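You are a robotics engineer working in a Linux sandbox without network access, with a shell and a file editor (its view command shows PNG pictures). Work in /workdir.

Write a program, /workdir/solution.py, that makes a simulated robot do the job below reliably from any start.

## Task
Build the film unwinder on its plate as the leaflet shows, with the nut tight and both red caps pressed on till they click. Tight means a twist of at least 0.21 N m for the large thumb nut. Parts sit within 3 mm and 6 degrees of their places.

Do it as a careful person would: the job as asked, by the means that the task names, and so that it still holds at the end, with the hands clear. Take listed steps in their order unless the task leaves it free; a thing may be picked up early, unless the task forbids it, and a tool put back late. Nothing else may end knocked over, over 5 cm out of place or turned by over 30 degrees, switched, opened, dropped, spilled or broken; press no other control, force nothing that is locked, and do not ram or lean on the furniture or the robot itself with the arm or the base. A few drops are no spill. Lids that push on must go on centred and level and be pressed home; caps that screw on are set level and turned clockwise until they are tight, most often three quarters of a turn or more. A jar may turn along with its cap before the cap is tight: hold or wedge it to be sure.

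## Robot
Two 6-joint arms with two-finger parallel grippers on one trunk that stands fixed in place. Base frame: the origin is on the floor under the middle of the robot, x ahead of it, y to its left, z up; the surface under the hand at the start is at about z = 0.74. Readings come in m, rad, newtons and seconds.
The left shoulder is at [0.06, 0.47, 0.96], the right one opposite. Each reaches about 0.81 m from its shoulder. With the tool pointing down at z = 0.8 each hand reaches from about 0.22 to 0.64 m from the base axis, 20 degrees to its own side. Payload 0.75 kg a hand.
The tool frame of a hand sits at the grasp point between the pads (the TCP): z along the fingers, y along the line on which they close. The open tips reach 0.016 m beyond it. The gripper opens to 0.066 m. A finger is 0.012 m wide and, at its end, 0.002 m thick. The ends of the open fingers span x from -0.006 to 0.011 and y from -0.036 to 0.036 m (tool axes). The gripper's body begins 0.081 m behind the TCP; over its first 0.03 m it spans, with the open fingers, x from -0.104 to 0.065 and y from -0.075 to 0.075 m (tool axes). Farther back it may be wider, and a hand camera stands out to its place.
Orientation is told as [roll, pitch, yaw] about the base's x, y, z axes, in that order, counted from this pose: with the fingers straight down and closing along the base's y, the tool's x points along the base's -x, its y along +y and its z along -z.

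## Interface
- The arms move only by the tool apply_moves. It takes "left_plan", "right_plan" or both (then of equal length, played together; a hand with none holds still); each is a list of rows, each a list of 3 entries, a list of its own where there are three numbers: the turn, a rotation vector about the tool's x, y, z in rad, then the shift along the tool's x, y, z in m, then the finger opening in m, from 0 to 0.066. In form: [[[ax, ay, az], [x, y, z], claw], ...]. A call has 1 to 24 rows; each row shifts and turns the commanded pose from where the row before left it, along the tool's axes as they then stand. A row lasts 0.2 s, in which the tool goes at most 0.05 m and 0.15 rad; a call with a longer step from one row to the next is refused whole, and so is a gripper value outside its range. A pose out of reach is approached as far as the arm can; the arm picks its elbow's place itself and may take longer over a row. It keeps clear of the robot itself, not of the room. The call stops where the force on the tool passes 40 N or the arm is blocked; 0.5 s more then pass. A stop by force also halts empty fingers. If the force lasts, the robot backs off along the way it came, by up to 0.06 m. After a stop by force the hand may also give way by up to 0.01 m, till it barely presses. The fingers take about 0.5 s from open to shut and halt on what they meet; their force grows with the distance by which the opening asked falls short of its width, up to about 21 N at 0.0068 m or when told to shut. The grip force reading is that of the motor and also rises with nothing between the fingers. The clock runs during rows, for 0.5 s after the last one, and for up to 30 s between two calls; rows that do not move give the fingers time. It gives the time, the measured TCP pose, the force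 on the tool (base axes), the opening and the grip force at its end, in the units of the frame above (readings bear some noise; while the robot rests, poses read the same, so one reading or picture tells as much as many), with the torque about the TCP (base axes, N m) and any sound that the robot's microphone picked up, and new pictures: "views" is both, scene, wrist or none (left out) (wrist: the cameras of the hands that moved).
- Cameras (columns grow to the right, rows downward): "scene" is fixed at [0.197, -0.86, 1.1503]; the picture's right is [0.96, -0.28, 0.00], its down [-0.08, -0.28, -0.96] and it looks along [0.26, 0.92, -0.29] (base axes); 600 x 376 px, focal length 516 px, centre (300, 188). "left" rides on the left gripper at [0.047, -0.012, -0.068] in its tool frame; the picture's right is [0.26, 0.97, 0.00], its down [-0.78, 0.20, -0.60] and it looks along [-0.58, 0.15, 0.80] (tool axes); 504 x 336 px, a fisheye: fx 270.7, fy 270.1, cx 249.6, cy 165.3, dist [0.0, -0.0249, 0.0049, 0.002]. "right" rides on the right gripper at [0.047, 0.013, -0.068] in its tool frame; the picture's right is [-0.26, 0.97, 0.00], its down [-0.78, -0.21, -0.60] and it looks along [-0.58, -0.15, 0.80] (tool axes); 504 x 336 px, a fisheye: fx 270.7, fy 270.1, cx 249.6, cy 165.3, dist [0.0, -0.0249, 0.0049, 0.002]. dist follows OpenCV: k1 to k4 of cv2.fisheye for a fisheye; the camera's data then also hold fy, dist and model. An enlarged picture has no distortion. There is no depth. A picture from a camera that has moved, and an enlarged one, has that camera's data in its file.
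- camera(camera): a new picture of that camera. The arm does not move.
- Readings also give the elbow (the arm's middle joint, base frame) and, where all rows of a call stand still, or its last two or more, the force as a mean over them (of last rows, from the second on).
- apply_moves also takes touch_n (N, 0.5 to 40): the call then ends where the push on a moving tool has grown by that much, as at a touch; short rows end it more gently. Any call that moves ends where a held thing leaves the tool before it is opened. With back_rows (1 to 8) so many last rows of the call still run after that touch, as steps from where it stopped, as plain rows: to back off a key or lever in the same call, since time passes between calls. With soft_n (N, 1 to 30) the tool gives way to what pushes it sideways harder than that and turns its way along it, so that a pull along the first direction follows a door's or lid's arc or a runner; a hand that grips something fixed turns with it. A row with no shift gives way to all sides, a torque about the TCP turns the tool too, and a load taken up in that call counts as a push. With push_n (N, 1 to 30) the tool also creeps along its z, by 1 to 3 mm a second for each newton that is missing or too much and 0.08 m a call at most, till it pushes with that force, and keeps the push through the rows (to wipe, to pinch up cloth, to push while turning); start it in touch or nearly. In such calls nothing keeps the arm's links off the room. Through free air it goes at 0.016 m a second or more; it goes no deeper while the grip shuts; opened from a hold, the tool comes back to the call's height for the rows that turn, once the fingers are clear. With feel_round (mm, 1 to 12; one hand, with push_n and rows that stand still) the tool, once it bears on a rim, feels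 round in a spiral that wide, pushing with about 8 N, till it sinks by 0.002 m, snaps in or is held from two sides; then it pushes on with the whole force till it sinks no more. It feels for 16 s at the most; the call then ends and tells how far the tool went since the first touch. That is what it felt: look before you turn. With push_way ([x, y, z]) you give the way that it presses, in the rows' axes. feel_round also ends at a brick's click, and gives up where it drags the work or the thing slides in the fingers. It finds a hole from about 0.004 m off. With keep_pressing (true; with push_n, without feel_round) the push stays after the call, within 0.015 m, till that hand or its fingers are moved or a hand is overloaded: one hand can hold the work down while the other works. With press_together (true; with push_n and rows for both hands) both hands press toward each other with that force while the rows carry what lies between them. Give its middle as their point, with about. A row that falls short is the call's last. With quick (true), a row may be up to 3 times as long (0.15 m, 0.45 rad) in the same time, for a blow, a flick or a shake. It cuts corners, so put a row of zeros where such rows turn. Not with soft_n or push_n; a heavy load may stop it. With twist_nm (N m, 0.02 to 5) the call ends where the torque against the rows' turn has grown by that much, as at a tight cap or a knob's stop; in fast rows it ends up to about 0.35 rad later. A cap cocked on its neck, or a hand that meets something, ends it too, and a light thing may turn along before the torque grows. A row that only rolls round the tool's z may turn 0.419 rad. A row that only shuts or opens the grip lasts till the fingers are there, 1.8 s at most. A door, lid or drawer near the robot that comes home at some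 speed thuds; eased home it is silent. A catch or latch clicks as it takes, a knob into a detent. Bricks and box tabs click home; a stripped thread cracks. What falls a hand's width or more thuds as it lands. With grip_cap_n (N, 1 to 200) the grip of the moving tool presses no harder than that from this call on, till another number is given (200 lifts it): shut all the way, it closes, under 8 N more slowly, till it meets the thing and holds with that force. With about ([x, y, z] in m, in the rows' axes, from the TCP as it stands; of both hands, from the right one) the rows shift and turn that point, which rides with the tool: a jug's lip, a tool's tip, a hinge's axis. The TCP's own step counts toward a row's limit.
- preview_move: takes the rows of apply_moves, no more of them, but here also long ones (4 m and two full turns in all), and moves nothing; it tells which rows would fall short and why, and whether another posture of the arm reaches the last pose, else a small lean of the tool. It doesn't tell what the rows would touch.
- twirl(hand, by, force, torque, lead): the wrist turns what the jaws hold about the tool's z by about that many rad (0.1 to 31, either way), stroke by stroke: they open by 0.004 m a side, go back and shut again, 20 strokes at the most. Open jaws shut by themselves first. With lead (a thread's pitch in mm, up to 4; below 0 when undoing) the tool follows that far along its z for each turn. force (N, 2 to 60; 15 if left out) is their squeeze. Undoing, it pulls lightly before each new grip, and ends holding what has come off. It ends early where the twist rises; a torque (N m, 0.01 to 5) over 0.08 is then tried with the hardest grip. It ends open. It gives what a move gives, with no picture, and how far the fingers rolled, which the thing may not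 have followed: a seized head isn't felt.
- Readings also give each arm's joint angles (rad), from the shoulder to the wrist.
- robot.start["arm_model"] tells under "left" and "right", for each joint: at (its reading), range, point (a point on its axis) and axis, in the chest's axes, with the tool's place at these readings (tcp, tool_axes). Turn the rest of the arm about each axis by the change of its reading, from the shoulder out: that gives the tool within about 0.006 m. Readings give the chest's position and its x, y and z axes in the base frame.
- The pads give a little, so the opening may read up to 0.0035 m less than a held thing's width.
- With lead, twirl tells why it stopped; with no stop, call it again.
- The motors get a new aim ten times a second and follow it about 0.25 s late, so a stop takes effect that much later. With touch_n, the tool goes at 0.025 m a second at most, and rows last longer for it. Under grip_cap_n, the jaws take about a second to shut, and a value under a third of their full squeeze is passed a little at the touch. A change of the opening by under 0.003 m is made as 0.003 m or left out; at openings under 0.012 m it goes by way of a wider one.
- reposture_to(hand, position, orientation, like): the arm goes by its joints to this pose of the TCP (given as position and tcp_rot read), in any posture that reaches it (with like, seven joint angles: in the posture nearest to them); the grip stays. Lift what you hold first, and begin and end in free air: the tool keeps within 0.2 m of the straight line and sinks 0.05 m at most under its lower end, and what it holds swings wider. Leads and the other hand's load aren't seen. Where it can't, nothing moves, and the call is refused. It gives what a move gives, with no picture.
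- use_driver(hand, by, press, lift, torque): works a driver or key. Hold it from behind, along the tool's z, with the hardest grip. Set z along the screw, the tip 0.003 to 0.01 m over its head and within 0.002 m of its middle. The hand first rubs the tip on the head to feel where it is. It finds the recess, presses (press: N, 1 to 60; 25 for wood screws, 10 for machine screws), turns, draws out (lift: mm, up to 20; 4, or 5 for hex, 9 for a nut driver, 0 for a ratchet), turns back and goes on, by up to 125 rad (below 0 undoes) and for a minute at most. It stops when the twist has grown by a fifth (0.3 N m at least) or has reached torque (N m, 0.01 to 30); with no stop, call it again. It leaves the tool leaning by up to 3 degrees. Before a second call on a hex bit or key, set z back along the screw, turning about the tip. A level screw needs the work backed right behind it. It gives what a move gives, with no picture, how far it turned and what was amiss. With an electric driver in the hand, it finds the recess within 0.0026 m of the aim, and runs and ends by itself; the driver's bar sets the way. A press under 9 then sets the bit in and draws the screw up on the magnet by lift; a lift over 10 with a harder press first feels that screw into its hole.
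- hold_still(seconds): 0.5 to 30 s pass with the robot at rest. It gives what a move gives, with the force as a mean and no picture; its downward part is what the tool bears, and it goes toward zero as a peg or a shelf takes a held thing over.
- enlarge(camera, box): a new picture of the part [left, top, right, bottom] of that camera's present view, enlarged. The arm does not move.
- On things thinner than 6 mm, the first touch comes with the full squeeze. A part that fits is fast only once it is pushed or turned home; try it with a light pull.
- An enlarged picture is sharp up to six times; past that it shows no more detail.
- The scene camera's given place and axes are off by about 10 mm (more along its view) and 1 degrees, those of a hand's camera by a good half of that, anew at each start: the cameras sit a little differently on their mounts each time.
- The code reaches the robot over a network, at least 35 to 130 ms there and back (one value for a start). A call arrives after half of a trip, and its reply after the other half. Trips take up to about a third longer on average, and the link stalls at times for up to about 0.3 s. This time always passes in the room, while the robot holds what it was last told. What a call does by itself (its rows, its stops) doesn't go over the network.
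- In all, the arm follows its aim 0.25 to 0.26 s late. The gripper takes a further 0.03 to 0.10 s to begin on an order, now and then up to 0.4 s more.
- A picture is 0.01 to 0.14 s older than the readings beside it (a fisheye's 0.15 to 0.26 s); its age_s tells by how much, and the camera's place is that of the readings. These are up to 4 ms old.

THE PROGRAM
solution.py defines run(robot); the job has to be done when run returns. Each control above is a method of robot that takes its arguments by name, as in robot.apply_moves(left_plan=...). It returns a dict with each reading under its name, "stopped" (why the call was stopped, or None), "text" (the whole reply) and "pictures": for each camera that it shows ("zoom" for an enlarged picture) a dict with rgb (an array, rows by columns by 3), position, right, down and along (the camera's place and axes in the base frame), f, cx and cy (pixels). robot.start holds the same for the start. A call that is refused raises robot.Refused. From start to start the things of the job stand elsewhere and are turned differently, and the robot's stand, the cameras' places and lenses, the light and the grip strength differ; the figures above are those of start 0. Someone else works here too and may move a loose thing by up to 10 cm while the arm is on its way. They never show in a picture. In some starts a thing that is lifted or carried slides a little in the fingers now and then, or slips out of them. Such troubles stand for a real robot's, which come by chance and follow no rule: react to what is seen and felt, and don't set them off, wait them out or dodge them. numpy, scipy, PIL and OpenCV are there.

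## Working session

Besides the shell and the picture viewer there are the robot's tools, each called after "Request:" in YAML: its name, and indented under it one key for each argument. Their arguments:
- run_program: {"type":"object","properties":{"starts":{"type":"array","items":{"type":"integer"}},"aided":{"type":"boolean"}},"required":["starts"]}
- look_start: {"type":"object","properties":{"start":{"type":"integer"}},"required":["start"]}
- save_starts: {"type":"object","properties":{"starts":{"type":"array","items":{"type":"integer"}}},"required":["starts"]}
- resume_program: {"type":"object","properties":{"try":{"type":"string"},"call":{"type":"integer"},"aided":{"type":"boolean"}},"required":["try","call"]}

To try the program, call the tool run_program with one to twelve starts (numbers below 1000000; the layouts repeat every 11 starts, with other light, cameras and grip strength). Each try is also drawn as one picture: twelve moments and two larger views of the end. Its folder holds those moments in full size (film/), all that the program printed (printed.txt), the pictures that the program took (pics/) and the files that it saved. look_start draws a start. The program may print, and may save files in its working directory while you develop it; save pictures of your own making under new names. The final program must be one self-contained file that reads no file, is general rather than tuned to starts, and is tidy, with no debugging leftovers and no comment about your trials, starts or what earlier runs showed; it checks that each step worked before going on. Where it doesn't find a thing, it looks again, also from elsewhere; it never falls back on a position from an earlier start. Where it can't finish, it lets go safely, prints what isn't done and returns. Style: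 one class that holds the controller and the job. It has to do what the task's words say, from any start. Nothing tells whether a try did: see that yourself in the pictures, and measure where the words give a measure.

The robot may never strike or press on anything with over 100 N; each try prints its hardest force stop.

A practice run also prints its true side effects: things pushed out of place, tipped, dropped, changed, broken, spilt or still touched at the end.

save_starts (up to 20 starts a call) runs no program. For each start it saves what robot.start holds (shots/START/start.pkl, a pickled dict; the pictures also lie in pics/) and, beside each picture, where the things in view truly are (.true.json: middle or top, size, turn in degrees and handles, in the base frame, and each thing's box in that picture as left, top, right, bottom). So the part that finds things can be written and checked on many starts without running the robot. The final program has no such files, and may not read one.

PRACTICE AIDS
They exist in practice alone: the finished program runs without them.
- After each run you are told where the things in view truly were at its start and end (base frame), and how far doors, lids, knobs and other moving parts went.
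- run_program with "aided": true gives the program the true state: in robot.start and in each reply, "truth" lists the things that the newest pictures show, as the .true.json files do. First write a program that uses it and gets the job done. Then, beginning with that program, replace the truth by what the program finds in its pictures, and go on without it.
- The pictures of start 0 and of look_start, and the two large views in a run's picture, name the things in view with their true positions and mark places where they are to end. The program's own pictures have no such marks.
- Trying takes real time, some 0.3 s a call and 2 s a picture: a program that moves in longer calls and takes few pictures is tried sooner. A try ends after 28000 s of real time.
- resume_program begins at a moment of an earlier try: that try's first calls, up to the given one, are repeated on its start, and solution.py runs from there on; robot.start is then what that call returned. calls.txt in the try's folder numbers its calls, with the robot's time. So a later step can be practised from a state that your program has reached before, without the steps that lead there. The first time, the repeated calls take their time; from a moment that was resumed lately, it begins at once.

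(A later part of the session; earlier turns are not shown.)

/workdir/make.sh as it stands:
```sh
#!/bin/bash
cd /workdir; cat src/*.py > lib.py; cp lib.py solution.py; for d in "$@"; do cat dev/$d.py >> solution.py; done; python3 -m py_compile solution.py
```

View /workdir/runs/032_start2005/film.png

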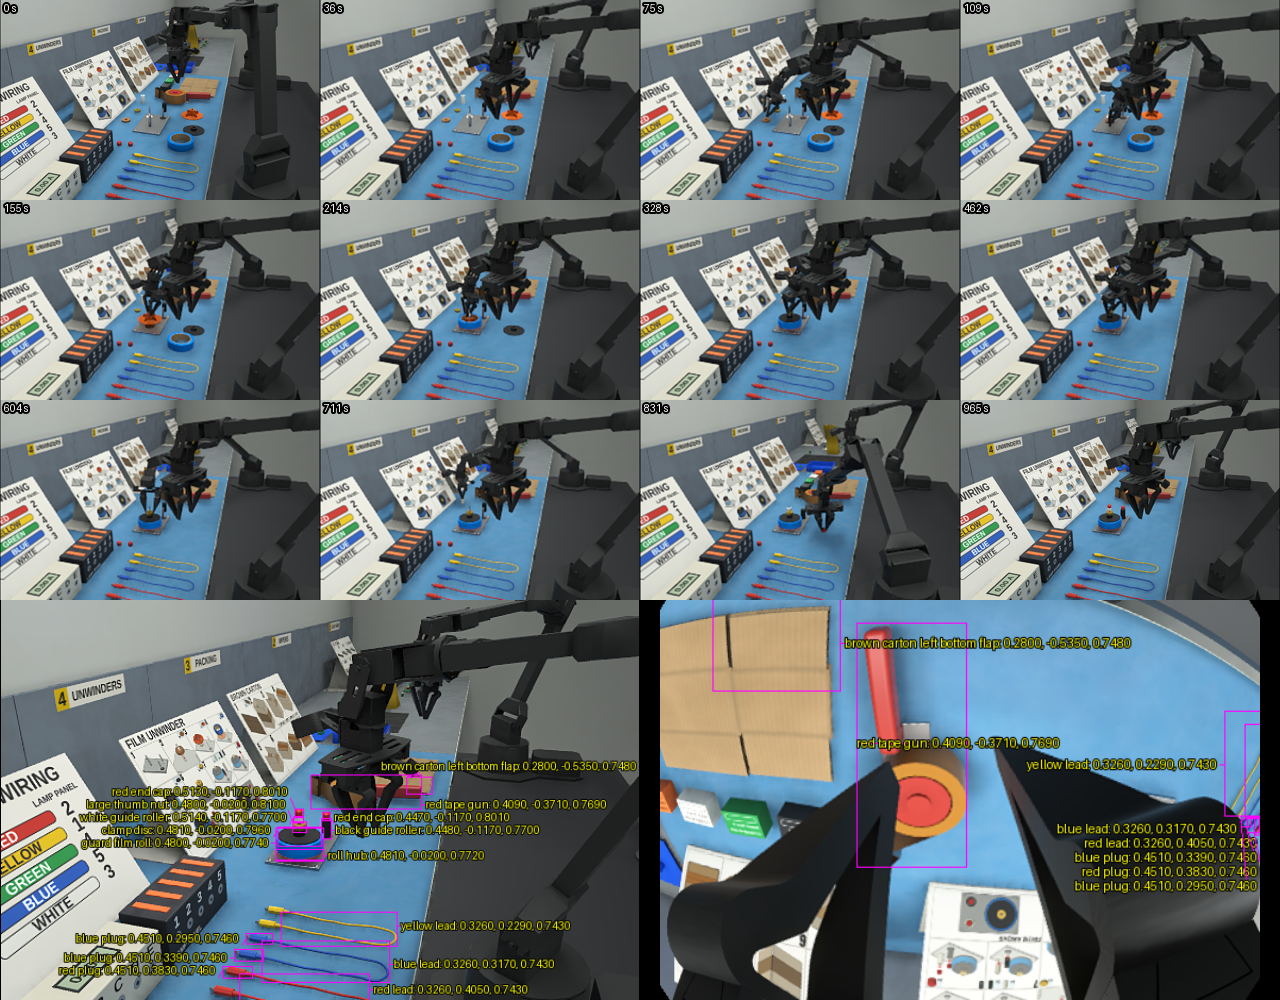

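```bash
cd /workdir; cat dev/undo.py; for r in 2001 2005; do grep -n -A0 "swing\|wring\|grip \|inspect\|stroke" runs/032_start$r/log.txt | grep -v "^--" | awk '/stroke/{f=1} f' | grep -B60 "wring" | tail -62 | cut -c1-170 | grep -v "np.float" | head -5; grep ADVANCE runs/032_start$r/log.txt | tr '\n' ';'; echo; done
```

```text
def build(self):
    nut = self.parts[4]
    stroke = best_stroke(self.costs(nut, self.seat(nut, NUT_SEAT), nut.post))
    arm, grip, pad = self.arms[stroke.hand], grip_pose(NUT, stroke.lean, 0), (0, 0, TIP_Z)
    self.approach(arm, nut, grip, stroke.last)
    place = self.seat(nut, nut.frame[2, 3] - self.plate[2, 3])
    for rep in range(2):
        self.grip(arm, nut, grip, stroke.last)
        hs = np.arange(stroke.last, stroke.last + 1.3, 0.05); tw = []
        for a, z in zip(hs, hs[1:]):
            self.swing(arm, place, grip, a, z); tw.append((round(self.twist(arm) * 100), round(-self.reading[arm.hand + '_moment'][2] * 100)))
        print('undo twist', [t[0] for t in tw]); print('Mz', [t[1] for t in tw])
        self.let_go(arm); self.swing(arm, place, grip, hs[-1], stroke.last)
        self.settle(arm, turned_to(place, stroke.last) @ grip, pad, 1.5 * MM, 3 * MM, 4 * MM, 4)
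    self.withdraw(arm)
UnwinderBuilder.build = build
556:[452-453 t=554] swing  ('h 0.60', array([ 0. , 34.5, 54.9]), array([5.1, 2.4, 3. ]), 'tw -0.03 Mz 0.03 w 28.9')
558:[453-454 t=555] swing  ('h 0.45', array([ 0.1, 34.6, 55.5]), array([ -9.8, -12.8,   2.8]), 'tw -0.10 Mz 0.02 w 28.5')
560:[454-455 t=556] swing  ('h 0.30', array([ 0.3, 34.7, 55.6]), array([-11.2, -12.4,   1.8]), 'tw -0.10 Mz 0.06 w 28.5')
562:[455-456 t=557] swing  ('h 0.15', array([-0.1, 34.6, 55.7]), array([-11.3, -12.9,   1.9]), 'tw -0.06 Mz 0.11 w 28.5')
564:[456-457 t=559] swing  ('h -0.00', array([ 0.1, 34.7, 55.6]), array([-6.7, -7. ,  1.2]), 'tw -0.01 Mz 0.11 w 28.5')
ADVANCE 48 brake washer;ADVANCE 112 brake washer;ADVANCE 112 roll hub;ADVANCE 166 roll hub;ADVANCE 166 film roll;ADVANCE 220 film roll;ADVANCE 220 clamp disc;ADVANCE 269 clamp disc;ADVANCE 269 thumb nut;ADVANCE 318 thumb nut;ADVANCE 523 white roller;ADVANCE 574 white roller;ADVANCE 574 black roller;ADVANCE 630 black roller;ADVANCE 630 red cap;ADVANCE 672 red cap;ADVANCE 672 red cap;ADVANCE 724 red cap;
647:[489-490 t=612] swing  ('h 0.45', array([-1.2, 34.5, 54.4]), array([ -9.9, -10.5,   4. ]), 'tw 0.02 Mz 0.08 w 28.9')
649:[490-491 t=613] swing  ('h 0.30', array([ 0.5, 35.1, 53.9]), array([ -9.4, -11.6,   2.8]), 'tw 0.19 Mz 0.29 w 28.5')
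651:[491-492 t=614] swing  ('h 0.15', array([-0.8, 34.7, 53.7]), array([ -9.6, -11.6,   2.5]), 'tw 0.13 Mz 0.22 w 29.3')
653:[492-493 t=615] swing  ('h -0.00', array([-0.3, 34.8, 53.2]), array([ -9.6, -12.9,   2.9]), 'tw 0.13 Mz 0.19 w 29.3')
655:[493-494 t=616] swing  ('h -0.15', array([-1.5, 34.6, 53.2]), array([-10.3, -14.1,   3.5]), 'tw 0.02 Mz 0.09 w 28.9')
ADVANCE 48 brake washer;ADVANCE 109 brake washer;ADVANCE 109 roll hub;ADVANCE 159 roll hub;ADVANCE 159 film roll;ADVANCE 216 film roll;ADVANCE 216 clamp disc;ADVANCE 268 clamp disc;ADVANCE 268 thumb nut;ADVANCE 317 thumb nut;ADVANCE 556 white roller;ADVANCE 618 white roller;ADVANCE 618 black roller;ADVANCE 678 black roller;ADVANCE 678 red cap;ADVANCE 712 red cap;ADVANCE 769 red cap;ADVANCE 769 red cap;ADVANCE 836 red cap;
```

```bash
cd /workdir; for r in 2001 2005; do grep "swing\|wring\|stroke\| grip " runs/032_start$r/log.txt | awk '/stroke/{print; f=1} f' | grep -v "^$" | sed 's/array//g' | awk '{a[NR]=$0} /wring/{last=NR} END{for(i=last-42;i<=last;i++) print a[i]}' | cut -c1-150; echo; done
```

```text
[472-473 t=578] swing  ('h 0.90', ([ 1.1, 35.9, 58.3]), ([17.7, 12.3, -9.7]), 'tw -0.02 Mz 0.08 w 28.5')
[473-474 t=580] swing  ('h 0.75', ([ 1.2, 35.8, 58. ]), ([ 18.1,  13.4, -10.5]), 'tw 0.01 Mz 0.08 w 28.5')
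[474-475 t=580] swing  ('h 0.60', ([ 1.3, 35.5, 58.3]), ([-3.5, -3.4, -0.1]), 'tw -0.00 Mz 0.02 w 28.5')
[475-476 t=582] swing  ('h 0.45', ([ 1.5, 35.3, 58.4]), ([-8.5, -8.2, -0.7]), 'tw -0.02 Mz 0.07 w 28.5')
[476-477 t=583] swing  ('h 0.30', ([ 1.7, 35.2, 58.2]), ([-7.4, -8.5, -0.3]), 'tw -0.03 Mz 0.11 w 28.5')
[477-478 t=584] swing  ('h 0.15', ([ 1.6, 34.6, 58.2]), ([-4.5, -7. , -0.2]), 'tw 0.01 Mz 0.12 w 28.5')
[478-479 t=585] swing  ('h -0.00', ([ 1.4, 34.4, 58.1]), ([-5.2, -8.6,  0. ]), 'tw 0.00 Mz 0.14 w 28.5')
[479-480 t=586] swing  ('h -0.15', ([ 1.4, 34.1, 58.3]), ([ -8.1, -10.2,   0.4]), 'tw -0.01 Mz 0.13 w 28.5')
[480-481 t=587] swing  ('h -0.30', ([ 1.3, 33.9, 58.1]), ([-10.8, -14.3,   0.8]), 'tw -0.01 Mz 0.16 w 28.5')
[481-482 t=588] swing  ('h -0.45', ([ 1.3, 33.8, 57.8]), ([-15.4, -18.9,   3.7]), 'tw 0.08 Mz 0.15 w 28.5')
[467-482 t=588] wring -0.45000000000000107 [-7, -6, -4, -6, -2, 1, 0, -2, -3, 1, 0, -1, -1, 8]
[483-484 t=594] swing  ('h 1.80', ([ 0.6, 35.2, 55.7]), ([-18. ,  -9.4,   1.1]), 'tw 0.04 Mz -0.07 w 43.3')
[486-487 t=597] grip  width 28.9 force 22.7
[487-488 t=598] swing  ('h 1.65', ([-0.4, 35.2, 55.5]), ([15.5,  9. , -6.1]), 'tw -0.03 Mz 0.16 w 28.9')
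[488-489 t=599] swing  ('h 1.50', ([-0.3, 35.3, 55.8]), ([17.9, 10.8, -8.7]), 'tw 0.00 Mz 0.15 w 28.9')
[489-490 t=600] swing  ('h 1.35', ([-0.2, 35.2, 56.3]), ([ 18.9,  11.2, -10.1]), 'tw -0.03 Mz 0.10 w 28.9')
[490-491 t=601] swing  ('h 1.20', ([ 0.2, 35.4, 56.7]), ([ 18.1,  12.6, -10.2]), 'tw 0.19 Mz 0.33 w 28.5')
[491-492 t=602] swing  ('h 1.05', ([ 0.3, 35.5, 56.8]), ([17.3, 12. , -9.9]), 'tw 0.21 Mz 0.34 w 28.5')
[492-493 t=603] swing  ('h 0.90', ([ 0.5, 35.1, 56.8]), ([ 16.3,  11.6, -10.6]), 'tw 0.21 Mz 0.30 w 28.5')
[493-494 t=604] swing  ('h 0.75', ([ 0.5, 35.1, 57.2]), ([14.8, 11.8, -8.8]), 'tw 0.23 Mz 0.31 w 28.9')
[494-495 t=605] swing  ('h 0.60', ([ 0.5, 35.2, 57.4]), ([-11. , -10.1,   0.9]), 'tw 0.10 Mz 0.18 w 29.3')
[495-496 t=606] swing  ('h 0.45', ([ 1.6, 35.2, 57.5]), ([-10.2,  -9.5,   1.1]), 'tw 0.05 Mz 0.12 w 28.9')
[496-497 t=607] swing  ('h 0.30', ([ 0.9, 34.7, 57.6]), ([-10. , -10.2,   0.6]), 'tw 0.16 Mz 0.27 w 28.5')
[497-498 t=608] swing  ('h 0.15', ([ 0.8, 34.6, 57.4]), ([-10. , -11.2,   0.3]), 'tw 0.21 Mz 0.33 w 28.9')
[498-499 t=609] swing  ('h -0.00', ([ 1.4, 34.5, 57.4]), ([-10. , -12.7,   1.3]), 'tw 0.13 Mz 0.24 w 29.3')
[499-500 t=610] swing  ('h -0.15', ([ 2.1, 34.3, 57.3]), ([-10.7, -13.4,   1.7]), 'tw -0.01 Mz 0.09 w 28.9')
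[500-501 t=611] swing  ('h -0.30', ([ 4. , 33.3, 57.1]), ([-12.4, -15.2,   2.9]), 'tw 0.25 Mz 0.37 w 28.9')
[501-502 t=612] swing  ('h -0.45', ([ 4.1, 32.4, 56.8]), ([-0.4, -3.3,  4.4]), 'tw 0.24 Mz 0.18 w 29.3')
[487-502 t=612] wring -0.45000000000000107 [0, -3, 19, 21, 21, 23, 10, 5, 16, 21, 13, -1, 25, 24]
[503-504 t=619] swing  ('h 1.80', ([ 1.6, 37.3, 57.9]), ([-17.1,  -9.3,   1.2]), 'tw -0.04 Mz -0.15 w 42.9')
[509-510 t=624] grip  width 28.9 force 22.2
[510-511 t=625] swing  ('h 1.65', ([-0.1, 33.1, 52.1]), ([20.7, 11.9, -7.9]), 'tw 0.31 Mz 0.42 w 29.3')
[511-512 t=626] swing  ('h 1.50', ([-0.5, 35.4, 52.3]), ([ 19.8,  12.1, -10.7]), 'tw 0.09 Mz 0.17 w 28.9')
[512-513 t=627] swing  ('h 1.35', ([-0.2, 35.1, 52.7]), ([ 20.3,  12.4, -10. ]), 'tw 0.12 Mz 0.29 w 28.5')
[513-514 t=628] swing  ('h 1.20', ([ 0.2, 36. , 53.2]), ([ 22.5,  13.2, -10.2]), 'tw 0.22 Mz 0.36 w 28.9')
[514-515 t=629] swing  ('h 1.05', ([ 0.4, 35.3, 54. ]), ([ 20.2,  13. , -10.6]), 'tw 0.12 Mz 0.21 w 29.3')
[515-516 t=630] swing  ('h 0.90', ([ 0.3, 35. , 54.9]), ([ 18.4,  13.2, -10.5]), 'tw 0.01 Mz 0.09 w 28.9')
[516-517 t=631] swing  ('h 0.75', ([-0.3, 34.1, 55.4]), ([ 16.1,  12.9, -10.9]), 'tw 0.24 Mz 0.30 w 28.5')
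[517-518 t=632] swing  ('h 0.60', ([-0. , 34.5, 56. ]), ([-9.1, -8.8, -1.6]), 'tw 0.18 Mz 0.23 w 29.3')
[518-519 t=634] swing  ('h 0.45', ([ 0. , 34.6, 56.7]), ([-10.7, -11.4,  -0.7]), 'tw 0.02 Mz 0.10 w 29.3')
[519-520 t=634] swing  ('h 0.30', ([ 0.5, 34.6, 57.1]), ([-10.1, -11.2,  -1.7]), 'tw 0.09 Mz 0.21 w 28.5')
[520-521 t=636] swing  ('h 0.15', ([ 1.6, 34.8, 57.3]), ([-10.4, -13. ,  -0.4]), 'tw 0.23 Mz 0.33 w 28.9')
[510-521 t=636] wring 0.14999999999999858 [-1, 25, 24, 31, 9, 12, 22, 12, 1, 24, 18, 2, 9, 23]

[508-509 t=636] swing  ('h 0.75', ([-1.3, 34.1, 54.6]), ([-4.3, -4.6,  0.6]), 'tw 0.13 Mz 0.19 w 28.5')
[509-510 t=637] swing  ('h 0.60', ([-1. , 34.3, 54.8]), ([ -9.2, -10.2,   1. ]), 'tw 0.20 Mz 0.29 w 28.9')
[510-511 t=638] swing  ('h 0.45', ([-1.5, 34.4, 54.6]), ([-10.1, -11.4,   1. ]), 'tw 0.13 Mz 0.20 w 29.3')
[511-512 t=639] swing  ('h 0.30', ([-1.9, 34.1, 54.3]), ([-8.6, -9.3,  0.8]), 'tw 0.03 Mz 0.12 w 28.9')
[512-513 t=640] swing  ('h 0.15', ([-1.6, 34.3, 54.3]), ([ -9.5, -12. ,   2.9]), 'tw 0.23 Mz 0.35 w 28.5')
[513-514 t=641] swing  ('h -0.00', ([-0.6, 34.5, 54.3]), ([-10.6, -12.5,   1.2]), 'tw 0.17 Mz 0.26 w 29.3')
[514-515 t=642] swing  ('h -0.15', ([ 0.1, 34.3, 54.4]), ([ -9.9, -13.7,   1.3]), 'tw 0.07 Mz 0.16 w 29.3')
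[515-516 t=643] swing  ('h -0.30', ([ 0.1, 34.2, 54.5]), ([ -9.7, -16.2,   0.8]), 'tw 0.06 Mz 0.21 w 28.5')
[501-516 t=643] wring -0.30000000000000115 [13, 4, 17, 29, 15, 2, 13, 20, 13, 3, 23, 17, 7, 6]
[517-518 t=650] swing  ('h 1.95', ([-0.2, 34.5, 54.1]), ([-15.2, -11.2,   1.1]), 'tw -0.02 Mz -0.10 w 43.7')
[520-521 t=652] grip  width 29.3 force 19.0
[521-522 t=654] swing  ('h 1.80', ([-0.9, 35. , 52.8]), ([14.6, 12. , -2.1]), 'tw -0.00 Mz 0.10 w 28.5')
[522-523 t=655] swing  ('h 1.65', ([-0.5, 34. , 52.8]), ([13.8, 11.9, -0.9]), 'tw 0.19 Mz 0.32 w 28.9')
[523-524 t=656] swing  ('h 1.50', ([-0.7, 35.1, 52.7]), ([12.4, 11.3, -1.2]), 'tw 0.12 Mz 0.23 w 29.3')
[524-525 t=657] swing  ('h 1.35', ([-0.2, 34.6, 52.4]), ([11.7, 11.4, -2. ]), 'tw 0.07 Mz 0.17 w 28.9')
[525-526 t=658] swing  ('h 1.20', ([-0.5, 34.1, 52.4]), ([12.5, 10.5, -1.9]), 'tw 0.16 Mz 0.30 w 28.5')
[526-527 t=659] swing  ('h 1.05', ([-1.1, 33.8, 52.4]), ([13. , 11.7, -2.8]), 'tw 0.16 Mz 0.22 w 29.3')
[527-528 t=660] swing  ('h 0.90', ([-0.9, 34.4, 52.6]), ([11.5, 11.3, -3.8]), 'tw 0.07 Mz 0.14 w 29.3')
[528-529 t=661] swing  ('h 0.75', ([-1.9, 33.6, 52.9]), ([-8.5, -8.4,  0.7]), 'tw 0.00 Mz 0.04 w 28.9')
[529-530 t=662] swing  ('h 0.60', ([-1.5, 34. , 53.3]), ([ -9.8, -10.8,   0.4]), 'tw 0.17 Mz 0.25 w 28.9')
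[530-531 t=663] swing  ('h 0.45', ([-2.2, 33.9, 53.3]), ([-6.9, -7.7,  0.3]), 'tw 0.12 Mz 0.17 w 29.3')
[531-532 t=664] swing  ('h 0.30', ([-1.4, 34.6, 53.2]), ([-10.6, -11.5,   1.7]), 'tw -0.02 Mz 0.07 w 28.9')
[532-533 t=665] swing  ('h 0.15', ([-0.4, 34.5, 53.3]), ([ -9.8, -11.4,   0.5]), 'tw 0.20 Mz 0.30 w 28.5')
[533-534 t=666] swing  ('h -0.00', ([-0.9, 34.5, 53.7]), ([ -9.6, -13.8,  -0.3]), 'tw 0.13 Mz 0.24 w 29.3')
[534-535 t=667] swing  ('h -0.15', ([-0.8, 34.6, 53.8]), ([-11.2, -13.6,  -0.1]), 'tw 0.05 Mz 0.15 w 29.3')
[535-536 t=668] swing  ('h -0.30', ([-1.8, 34.8, 54. ]), ([ -9. , -11.7,  -1. ]), 'tw 0.01 Mz 0.10 w 28.9')
[521-536 t=668] wring -0.30000000000000115 [19, 12, 7, 16, 16, 7, 0, 17, 12, -2, 20, 13, 5, 1]
[537-538 t=675] swing  ('h 1.95', ([ 0.8, 34. , 53.6]), ([-14.9, -10.7,   0.1]), 'tw -0.01 Mz -0.11 w 43.7')
[540-541 t=678] grip  width 29.3 force 18.6
[541-542 t=678] swing  ('h 1.80', ([-1. , 35.2, 53.8]), ([16.1, 12.3, -2.7]), 'tw 0.04 Mz 0.14 w 28.9')
[542-543 t=680] swing  ('h 1.65', ([-0.9, 35.8, 53.8]), ([16.3, 13.7, -4.6]), 'tw 0.24 Mz 0.38 w 28.9')
[543-544 t=681] swing  ('h 1.50', ([-0.8, 33.6, 53.7]), ([13.5, 11. , -3.5]), 'tw 0.10 Mz 0.23 w 29.3')
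[544-545 t=682] swing  ('h 1.35', ([-0.7, 34.5, 53.8]), ([13. , 11.8, -4.2]), 'tw 0.07 Mz 0.16 w 29.3')
[545-546 t=683] swing  ('h 1.20', ([-0.7, 34.4, 54.1]), ([13.2, 12.1, -4.6]), 'tw 0.18 Mz 0.30 w 28.5')
[546-547 t=684] swing  ('h 1.05', ([-0.6, 34.7, 54.4]), ([11.6, 11.5, -5. ]), 'tw 0.21 Mz 0.30 w 28.9')
[547-548 t=685] swing  ('h 0.90', ([-0.6, 34.6, 54.9]), ([ 9.7, 10.6, -6.9]), 'tw 0.10 Mz 0.17 w 29.3')
[548-549 t=686] swing  ('h 0.75', ([-0.3, 35.1, 54.4]), ([-4.1, -3.9,  1.9]), 'tw 0.02 Mz 0.05 w 28.9')
[549-550 t=687] swing  ('h 0.60', ([-1.2, 34.4, 54.7]), ([-8.1, -8.5,  3.1]), 'tw 0.26 Mz 0.33 w 28.5')
[550-551 t=688] swing  ('h 0.45', ([-1.1, 34.4, 54.4]), ([-9.2, -9.7,  2.2]), 'tw 0.09 Mz 0.16 w 29.3')
[551-552 t=689] swing  ('h 0.30', ([-1.3, 34.6, 54.1]), ([ -9.6, -11.2,   3.2]), 'tw 0.03 Mz 0.11 w 28.9')
[552-553 t=690] swing  ('h 0.15', ([-1.7, 34.4, 54. ]), ([ -9.6, -11.8,   2.1]), 'tw 0.14 Mz 0.24 w 28.5')
[553-554 t=691] swing  ('h -0.00', ([-1.3, 34.7, 53.8]), ([ -9.1, -11.6,   2. ]), 'tw 0.22 Mz 0.31 w 28.9')
[541-554 t=691] wring -1.3322676295501878e-15 [1, 4, 24, 10, 7, 18, 21, 10, 2, 26, 9, 3, 14, 22]
```

```bash
cd /workdir; grep -h " grip  width 2[89]" runs/0{26,29,32}_*/log.txt >/dev/null; for r in runs/0{26,29,32}_*; do echo "$(basename $r) $(grep -h ' grip  width 2[89]' $r/log.txt | awk '{s+=$NF;n++} END{printf "%.1f", s/n}') $(grep -h wring $r/log.txt | tail -1 | sed 's/.*\[\([-0-9, ]*\)\]$/\1/')"; done | sort -k2 -n | head -14; echo 032_start2005/at556.pkl > dev/resume.txt; ./make.sh log undo
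```

```text
026_start54 17.7 21, 13, 6, 26, 14, 5, 18, 21, 6, -1, 31, 21, 9, 30
026_start52 19.1 2, -1, 24, 23, 11, 4, 27, 23, 14, 4, 29, 23, 11, 29
032_start2003 19.4 -5, -1, -6, -4, 1, 28, 10, 5, 9, 21, 29, 17, 8, 35
032_start2005 19.7 1, 4, 24, 10, 7, 18, 21, 10, 2, 26, 9, 3, 14, 22
032_start2001 22.3 -1, 25, 24, 31, 9, 12, 22, 12, 1, 24, 18, 2, 9, 23
026_start60 22.4 4, 9, 9, 2, 5, 3, 2, 22, 29, 24, 14, 10, 26, 41
029_start909 22.8 -8, -10, 3, -2, -4, -6, -1, 0, 8, 20, 19, 28, 37, 38
026_start57 23.2 4, 1, -1, -1, -3, -1, -2, 12, 33, 37, 21, 10, 9, 32
029_start1010 24.5 2, 4, 4, 1, 4, 5, 17, 19, 17, 6, 15, 29, 24, 45
026_start51 24.8 -2, -3, -3, -5, 8, 29, 23, 9, 7, 1, 31, 22, 10, 29
029_start404 25.0 4, 3, 2, 6, 4, 10, 0, 6, 31, 24, 28, 20, 9, 28
026_start63 25.1 11, 4, 3, 6, 2, 1, 1, 0, 3, 0, 14, 29, 28, 39
032_start2010 25.5 6, 1, 0, -2, 1, 1, 1, 0, 0, 33, 29, 15, 6, 40
026_start58 26.6 19, 0, 12, 2, 25, 34, 31, 16, 6, 21, 23, 18, 3, 33
```

Request:
resume_program:
  try: "032_start2005"
  call: 556

```text
start 2005: the program ran to its end; ended at 764 s after 77 calls; force stops 0; side effects: none; picture: runs/033_start2005/film.png
truly, at the start (base frame, m): brake washer middle [0.608, -0.058, 0.744], turned 115.0 degrees; roll hub middle [0.324, -0.2, 0.756], turned -88.0 degrees; guard film roll middle [0.321, 0.085, 0.755], turned -180.0 degrees; clamp disc middle [0.291, -0.048, 0.747], turned 150.0 degrees; black guide roller middle [0.466, -0.212, 0.762], turned -1.0 degrees; white guide roller middle [0.605, -0.289, 0.762], turned 0.0 degrees; large thumb nut middle [0.592, -0.167, 0.747], turned -163.0 degrees; red end cap middle [0.551, 0.15, 0.747], turned 108.0 degrees; red end cap middle [0.507, 0.142, 0.747], turned 76.0 degrees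; red tape gun middle [0.409, -0.371, 0.769], turned 10.0 degrees; yellow lead middle [0.326, 0.229, 0.743]; yellow plug middle [0.451, 0.207, 0.746], turned 90.0 degrees; yellow plug middle [0.451, 0.251, 0.746], turned 90.0 degrees; blue lead middle [0.326, 0.317, 0.743]; blue plug middle [0.451, 0.295, 0.746], turned 90.0 degrees; blue plug middle [0.451, 0.339, 0.746], turned 90.0 degrees
truly, at the end (base frame, m): roll hub middle [0.481, -0.02, 0.772], turned -155.0 degrees; guard film roll middle [0.48, -0.02, 0.774], turned 157.0 degrees; clamp disc middle [0.481, -0.02, 0.796], turned 133.0 degrees; black guide roller middle [0.466, -0.212, 0.762], turned -1.0 degrees; white guide roller middle [0.605, -0.289, 0.762], turned 0.0 degrees; large thumb nut middle [0.48, -0.02, 0.811], turned -83.0 degrees; red end cap middle [0.551, 0.15, 0.747], turned 108.0 degrees; red end cap middle [0.507, 0.142, 0.747], turned 76.0 degrees; yellow plug middle [0.451, 0.207, 0.746], turned 90.0 degrees; blue lead middle [0.326, 0.317, 0.743]; red lead middle [0.326, 0.405, 0.743]; yellow plug middle [0.451, 0.251, 0.746], turned 90.0 degrees; unwinder leaflet middle [0.76, -0.117, 0.873], turned -92.0 degrees; yellow lead middle [0.326, 0.229, 0.743]; blue plug middle [0.451, 0.339, 0.746], turned 90.0 degrees; red plug middle [0.451, 0.383, 0.746], turned 90.0 degrees
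truly, parts that move: brown carton left bottom flap turns from 90 (shut) to 0 (open) degrees: 0 at the start, 0 to 0 on the way, 0 at the end; brown carton left wall turns from 90 (shut) to 0 (open) degrees: 2 at the start, 2 to 2 on the way, 2 at the end
602 undo twist [-23, -21, -18, -12, -10, -5, -2, 7, -16, -24, -25, -29, -25, -32, -20, -22, -17, -16, -18, -10, -10, -7, -1, 12, -7]
602 Mz [29, 31, 30, 23, 21, 16, 12, 3, 23, 30, 36, 40, 38, 39, 32, 26, 22, 24, 21, 13, 13, 10, 3, -14, 17]
630 undo twist [-5, -3, 1, -3, -17, -21, -14, -17, -13, -12, -10, -11, -4, -16, -8, -9, -2, -10, -9, 2, 3, 1, 3, -4, 1]
630 Mz [13, 14, 10, 15, 28, 34, 27, 29, 25, 23, 23, 22, 17, 15, 16, 14, 11, 6, 9, 4, 3, 4, 5, 8, 5]
```

```bash
cd /workdir; rm -f dev/resume.txt; ./make.sh; wc -l solution.py; grep -n "open(\|pickle\|import \|truth\|print(\|TODO\|start [0-9]" solution.py; awk 'length>120' solution.py | wc -l; python3 -m pyflakes solution.py 2>&1 | head; grep -n "#" solution.py | grep -v "# ----" | cut -c1-170; diff <(cat bak/src_032/*.py) solution.py && echo same_as_032
```

```text
1613 solution.py
7:from functools import partial
8:from types import SimpleNamespace
10:import cv2
11:import numpy as np
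1584:                print(f"Mishap: {mishap}.")
1602:            print("The film unwinder is built.")
1605:            print(f"Giving up: {mishap}. Not fitted: {', '.join(missing)}.")
1609:            print(f"The hands could not be parked: {mishap}.")
0
python3.13: No module named pyflakes
16:CELL = 2 * MM                                  # of maps of the bench
17:BENCH_AREA = (0.1, 0.8, -0.56, 0.46)           # x from, x to, y from, y to
18:PLATFORM_EDGE, PLATFORM_TOP = 0.174, 0.84      # of the robot's own stand
19:BACK_ROW = 0.66                                # from this x on, what stands on the bench hides what is behind it
20:CARRY_HEIGHT = TABLE + 0.092                   # of a carried part's foot
22:# The plate, in its own frame: origin in the middle of its top, y towards the spindle.
30:TIGHT, FIRM, HARD = 0.21, 0.27, 0.4            # twists, in N m: asked for, aimed at, and not to be passed
31:CAP_PUSH = 24.0                                # newtons, at most
33:# Colours, as boxes of hue (degrees from -60), saturation and value, in pictures balanced on the bench's colour.
68:# The arm.
70:JOINTS = [0, 1, 3, 4, 5, 6]                    # the joints that move, among the seven that are read
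74:LONGEST_REACH = 0.596                          # shoulder to wrist
77:# Friction gives each joint a dead band: the shoulder's by its edges going up and down, the others by half its width.
85:SQUEEZE = 9 * MM                               # by how much the opening asked falls short of a part's width
87:FRICTION_PUSH, TOUCH = 3.0, 5.0                # newtons: read while going down freely, and beyond that at a touch
89:PECKS, MISHAPS = 8, 8                          # how many to bear, at one shoulder and with one part
90:# How a part may have slid in the fingers: along the tool's x and z in millimetres, and round its y.
94:# Postures over the plate: turn of the heading, lean, height and opening.
98:# A finger, in the tool frame: its tip, and how its sides spread with the distance behind the tip.
103:# Boxes in the tool frame, each as x from, x to, y to either side, z from, z to: rail, camera and bracket.
106:# Spread of an arm's unknowns: joint offsets, sag under gravity, place and turn of the camera on its mount.
same_as_032
```

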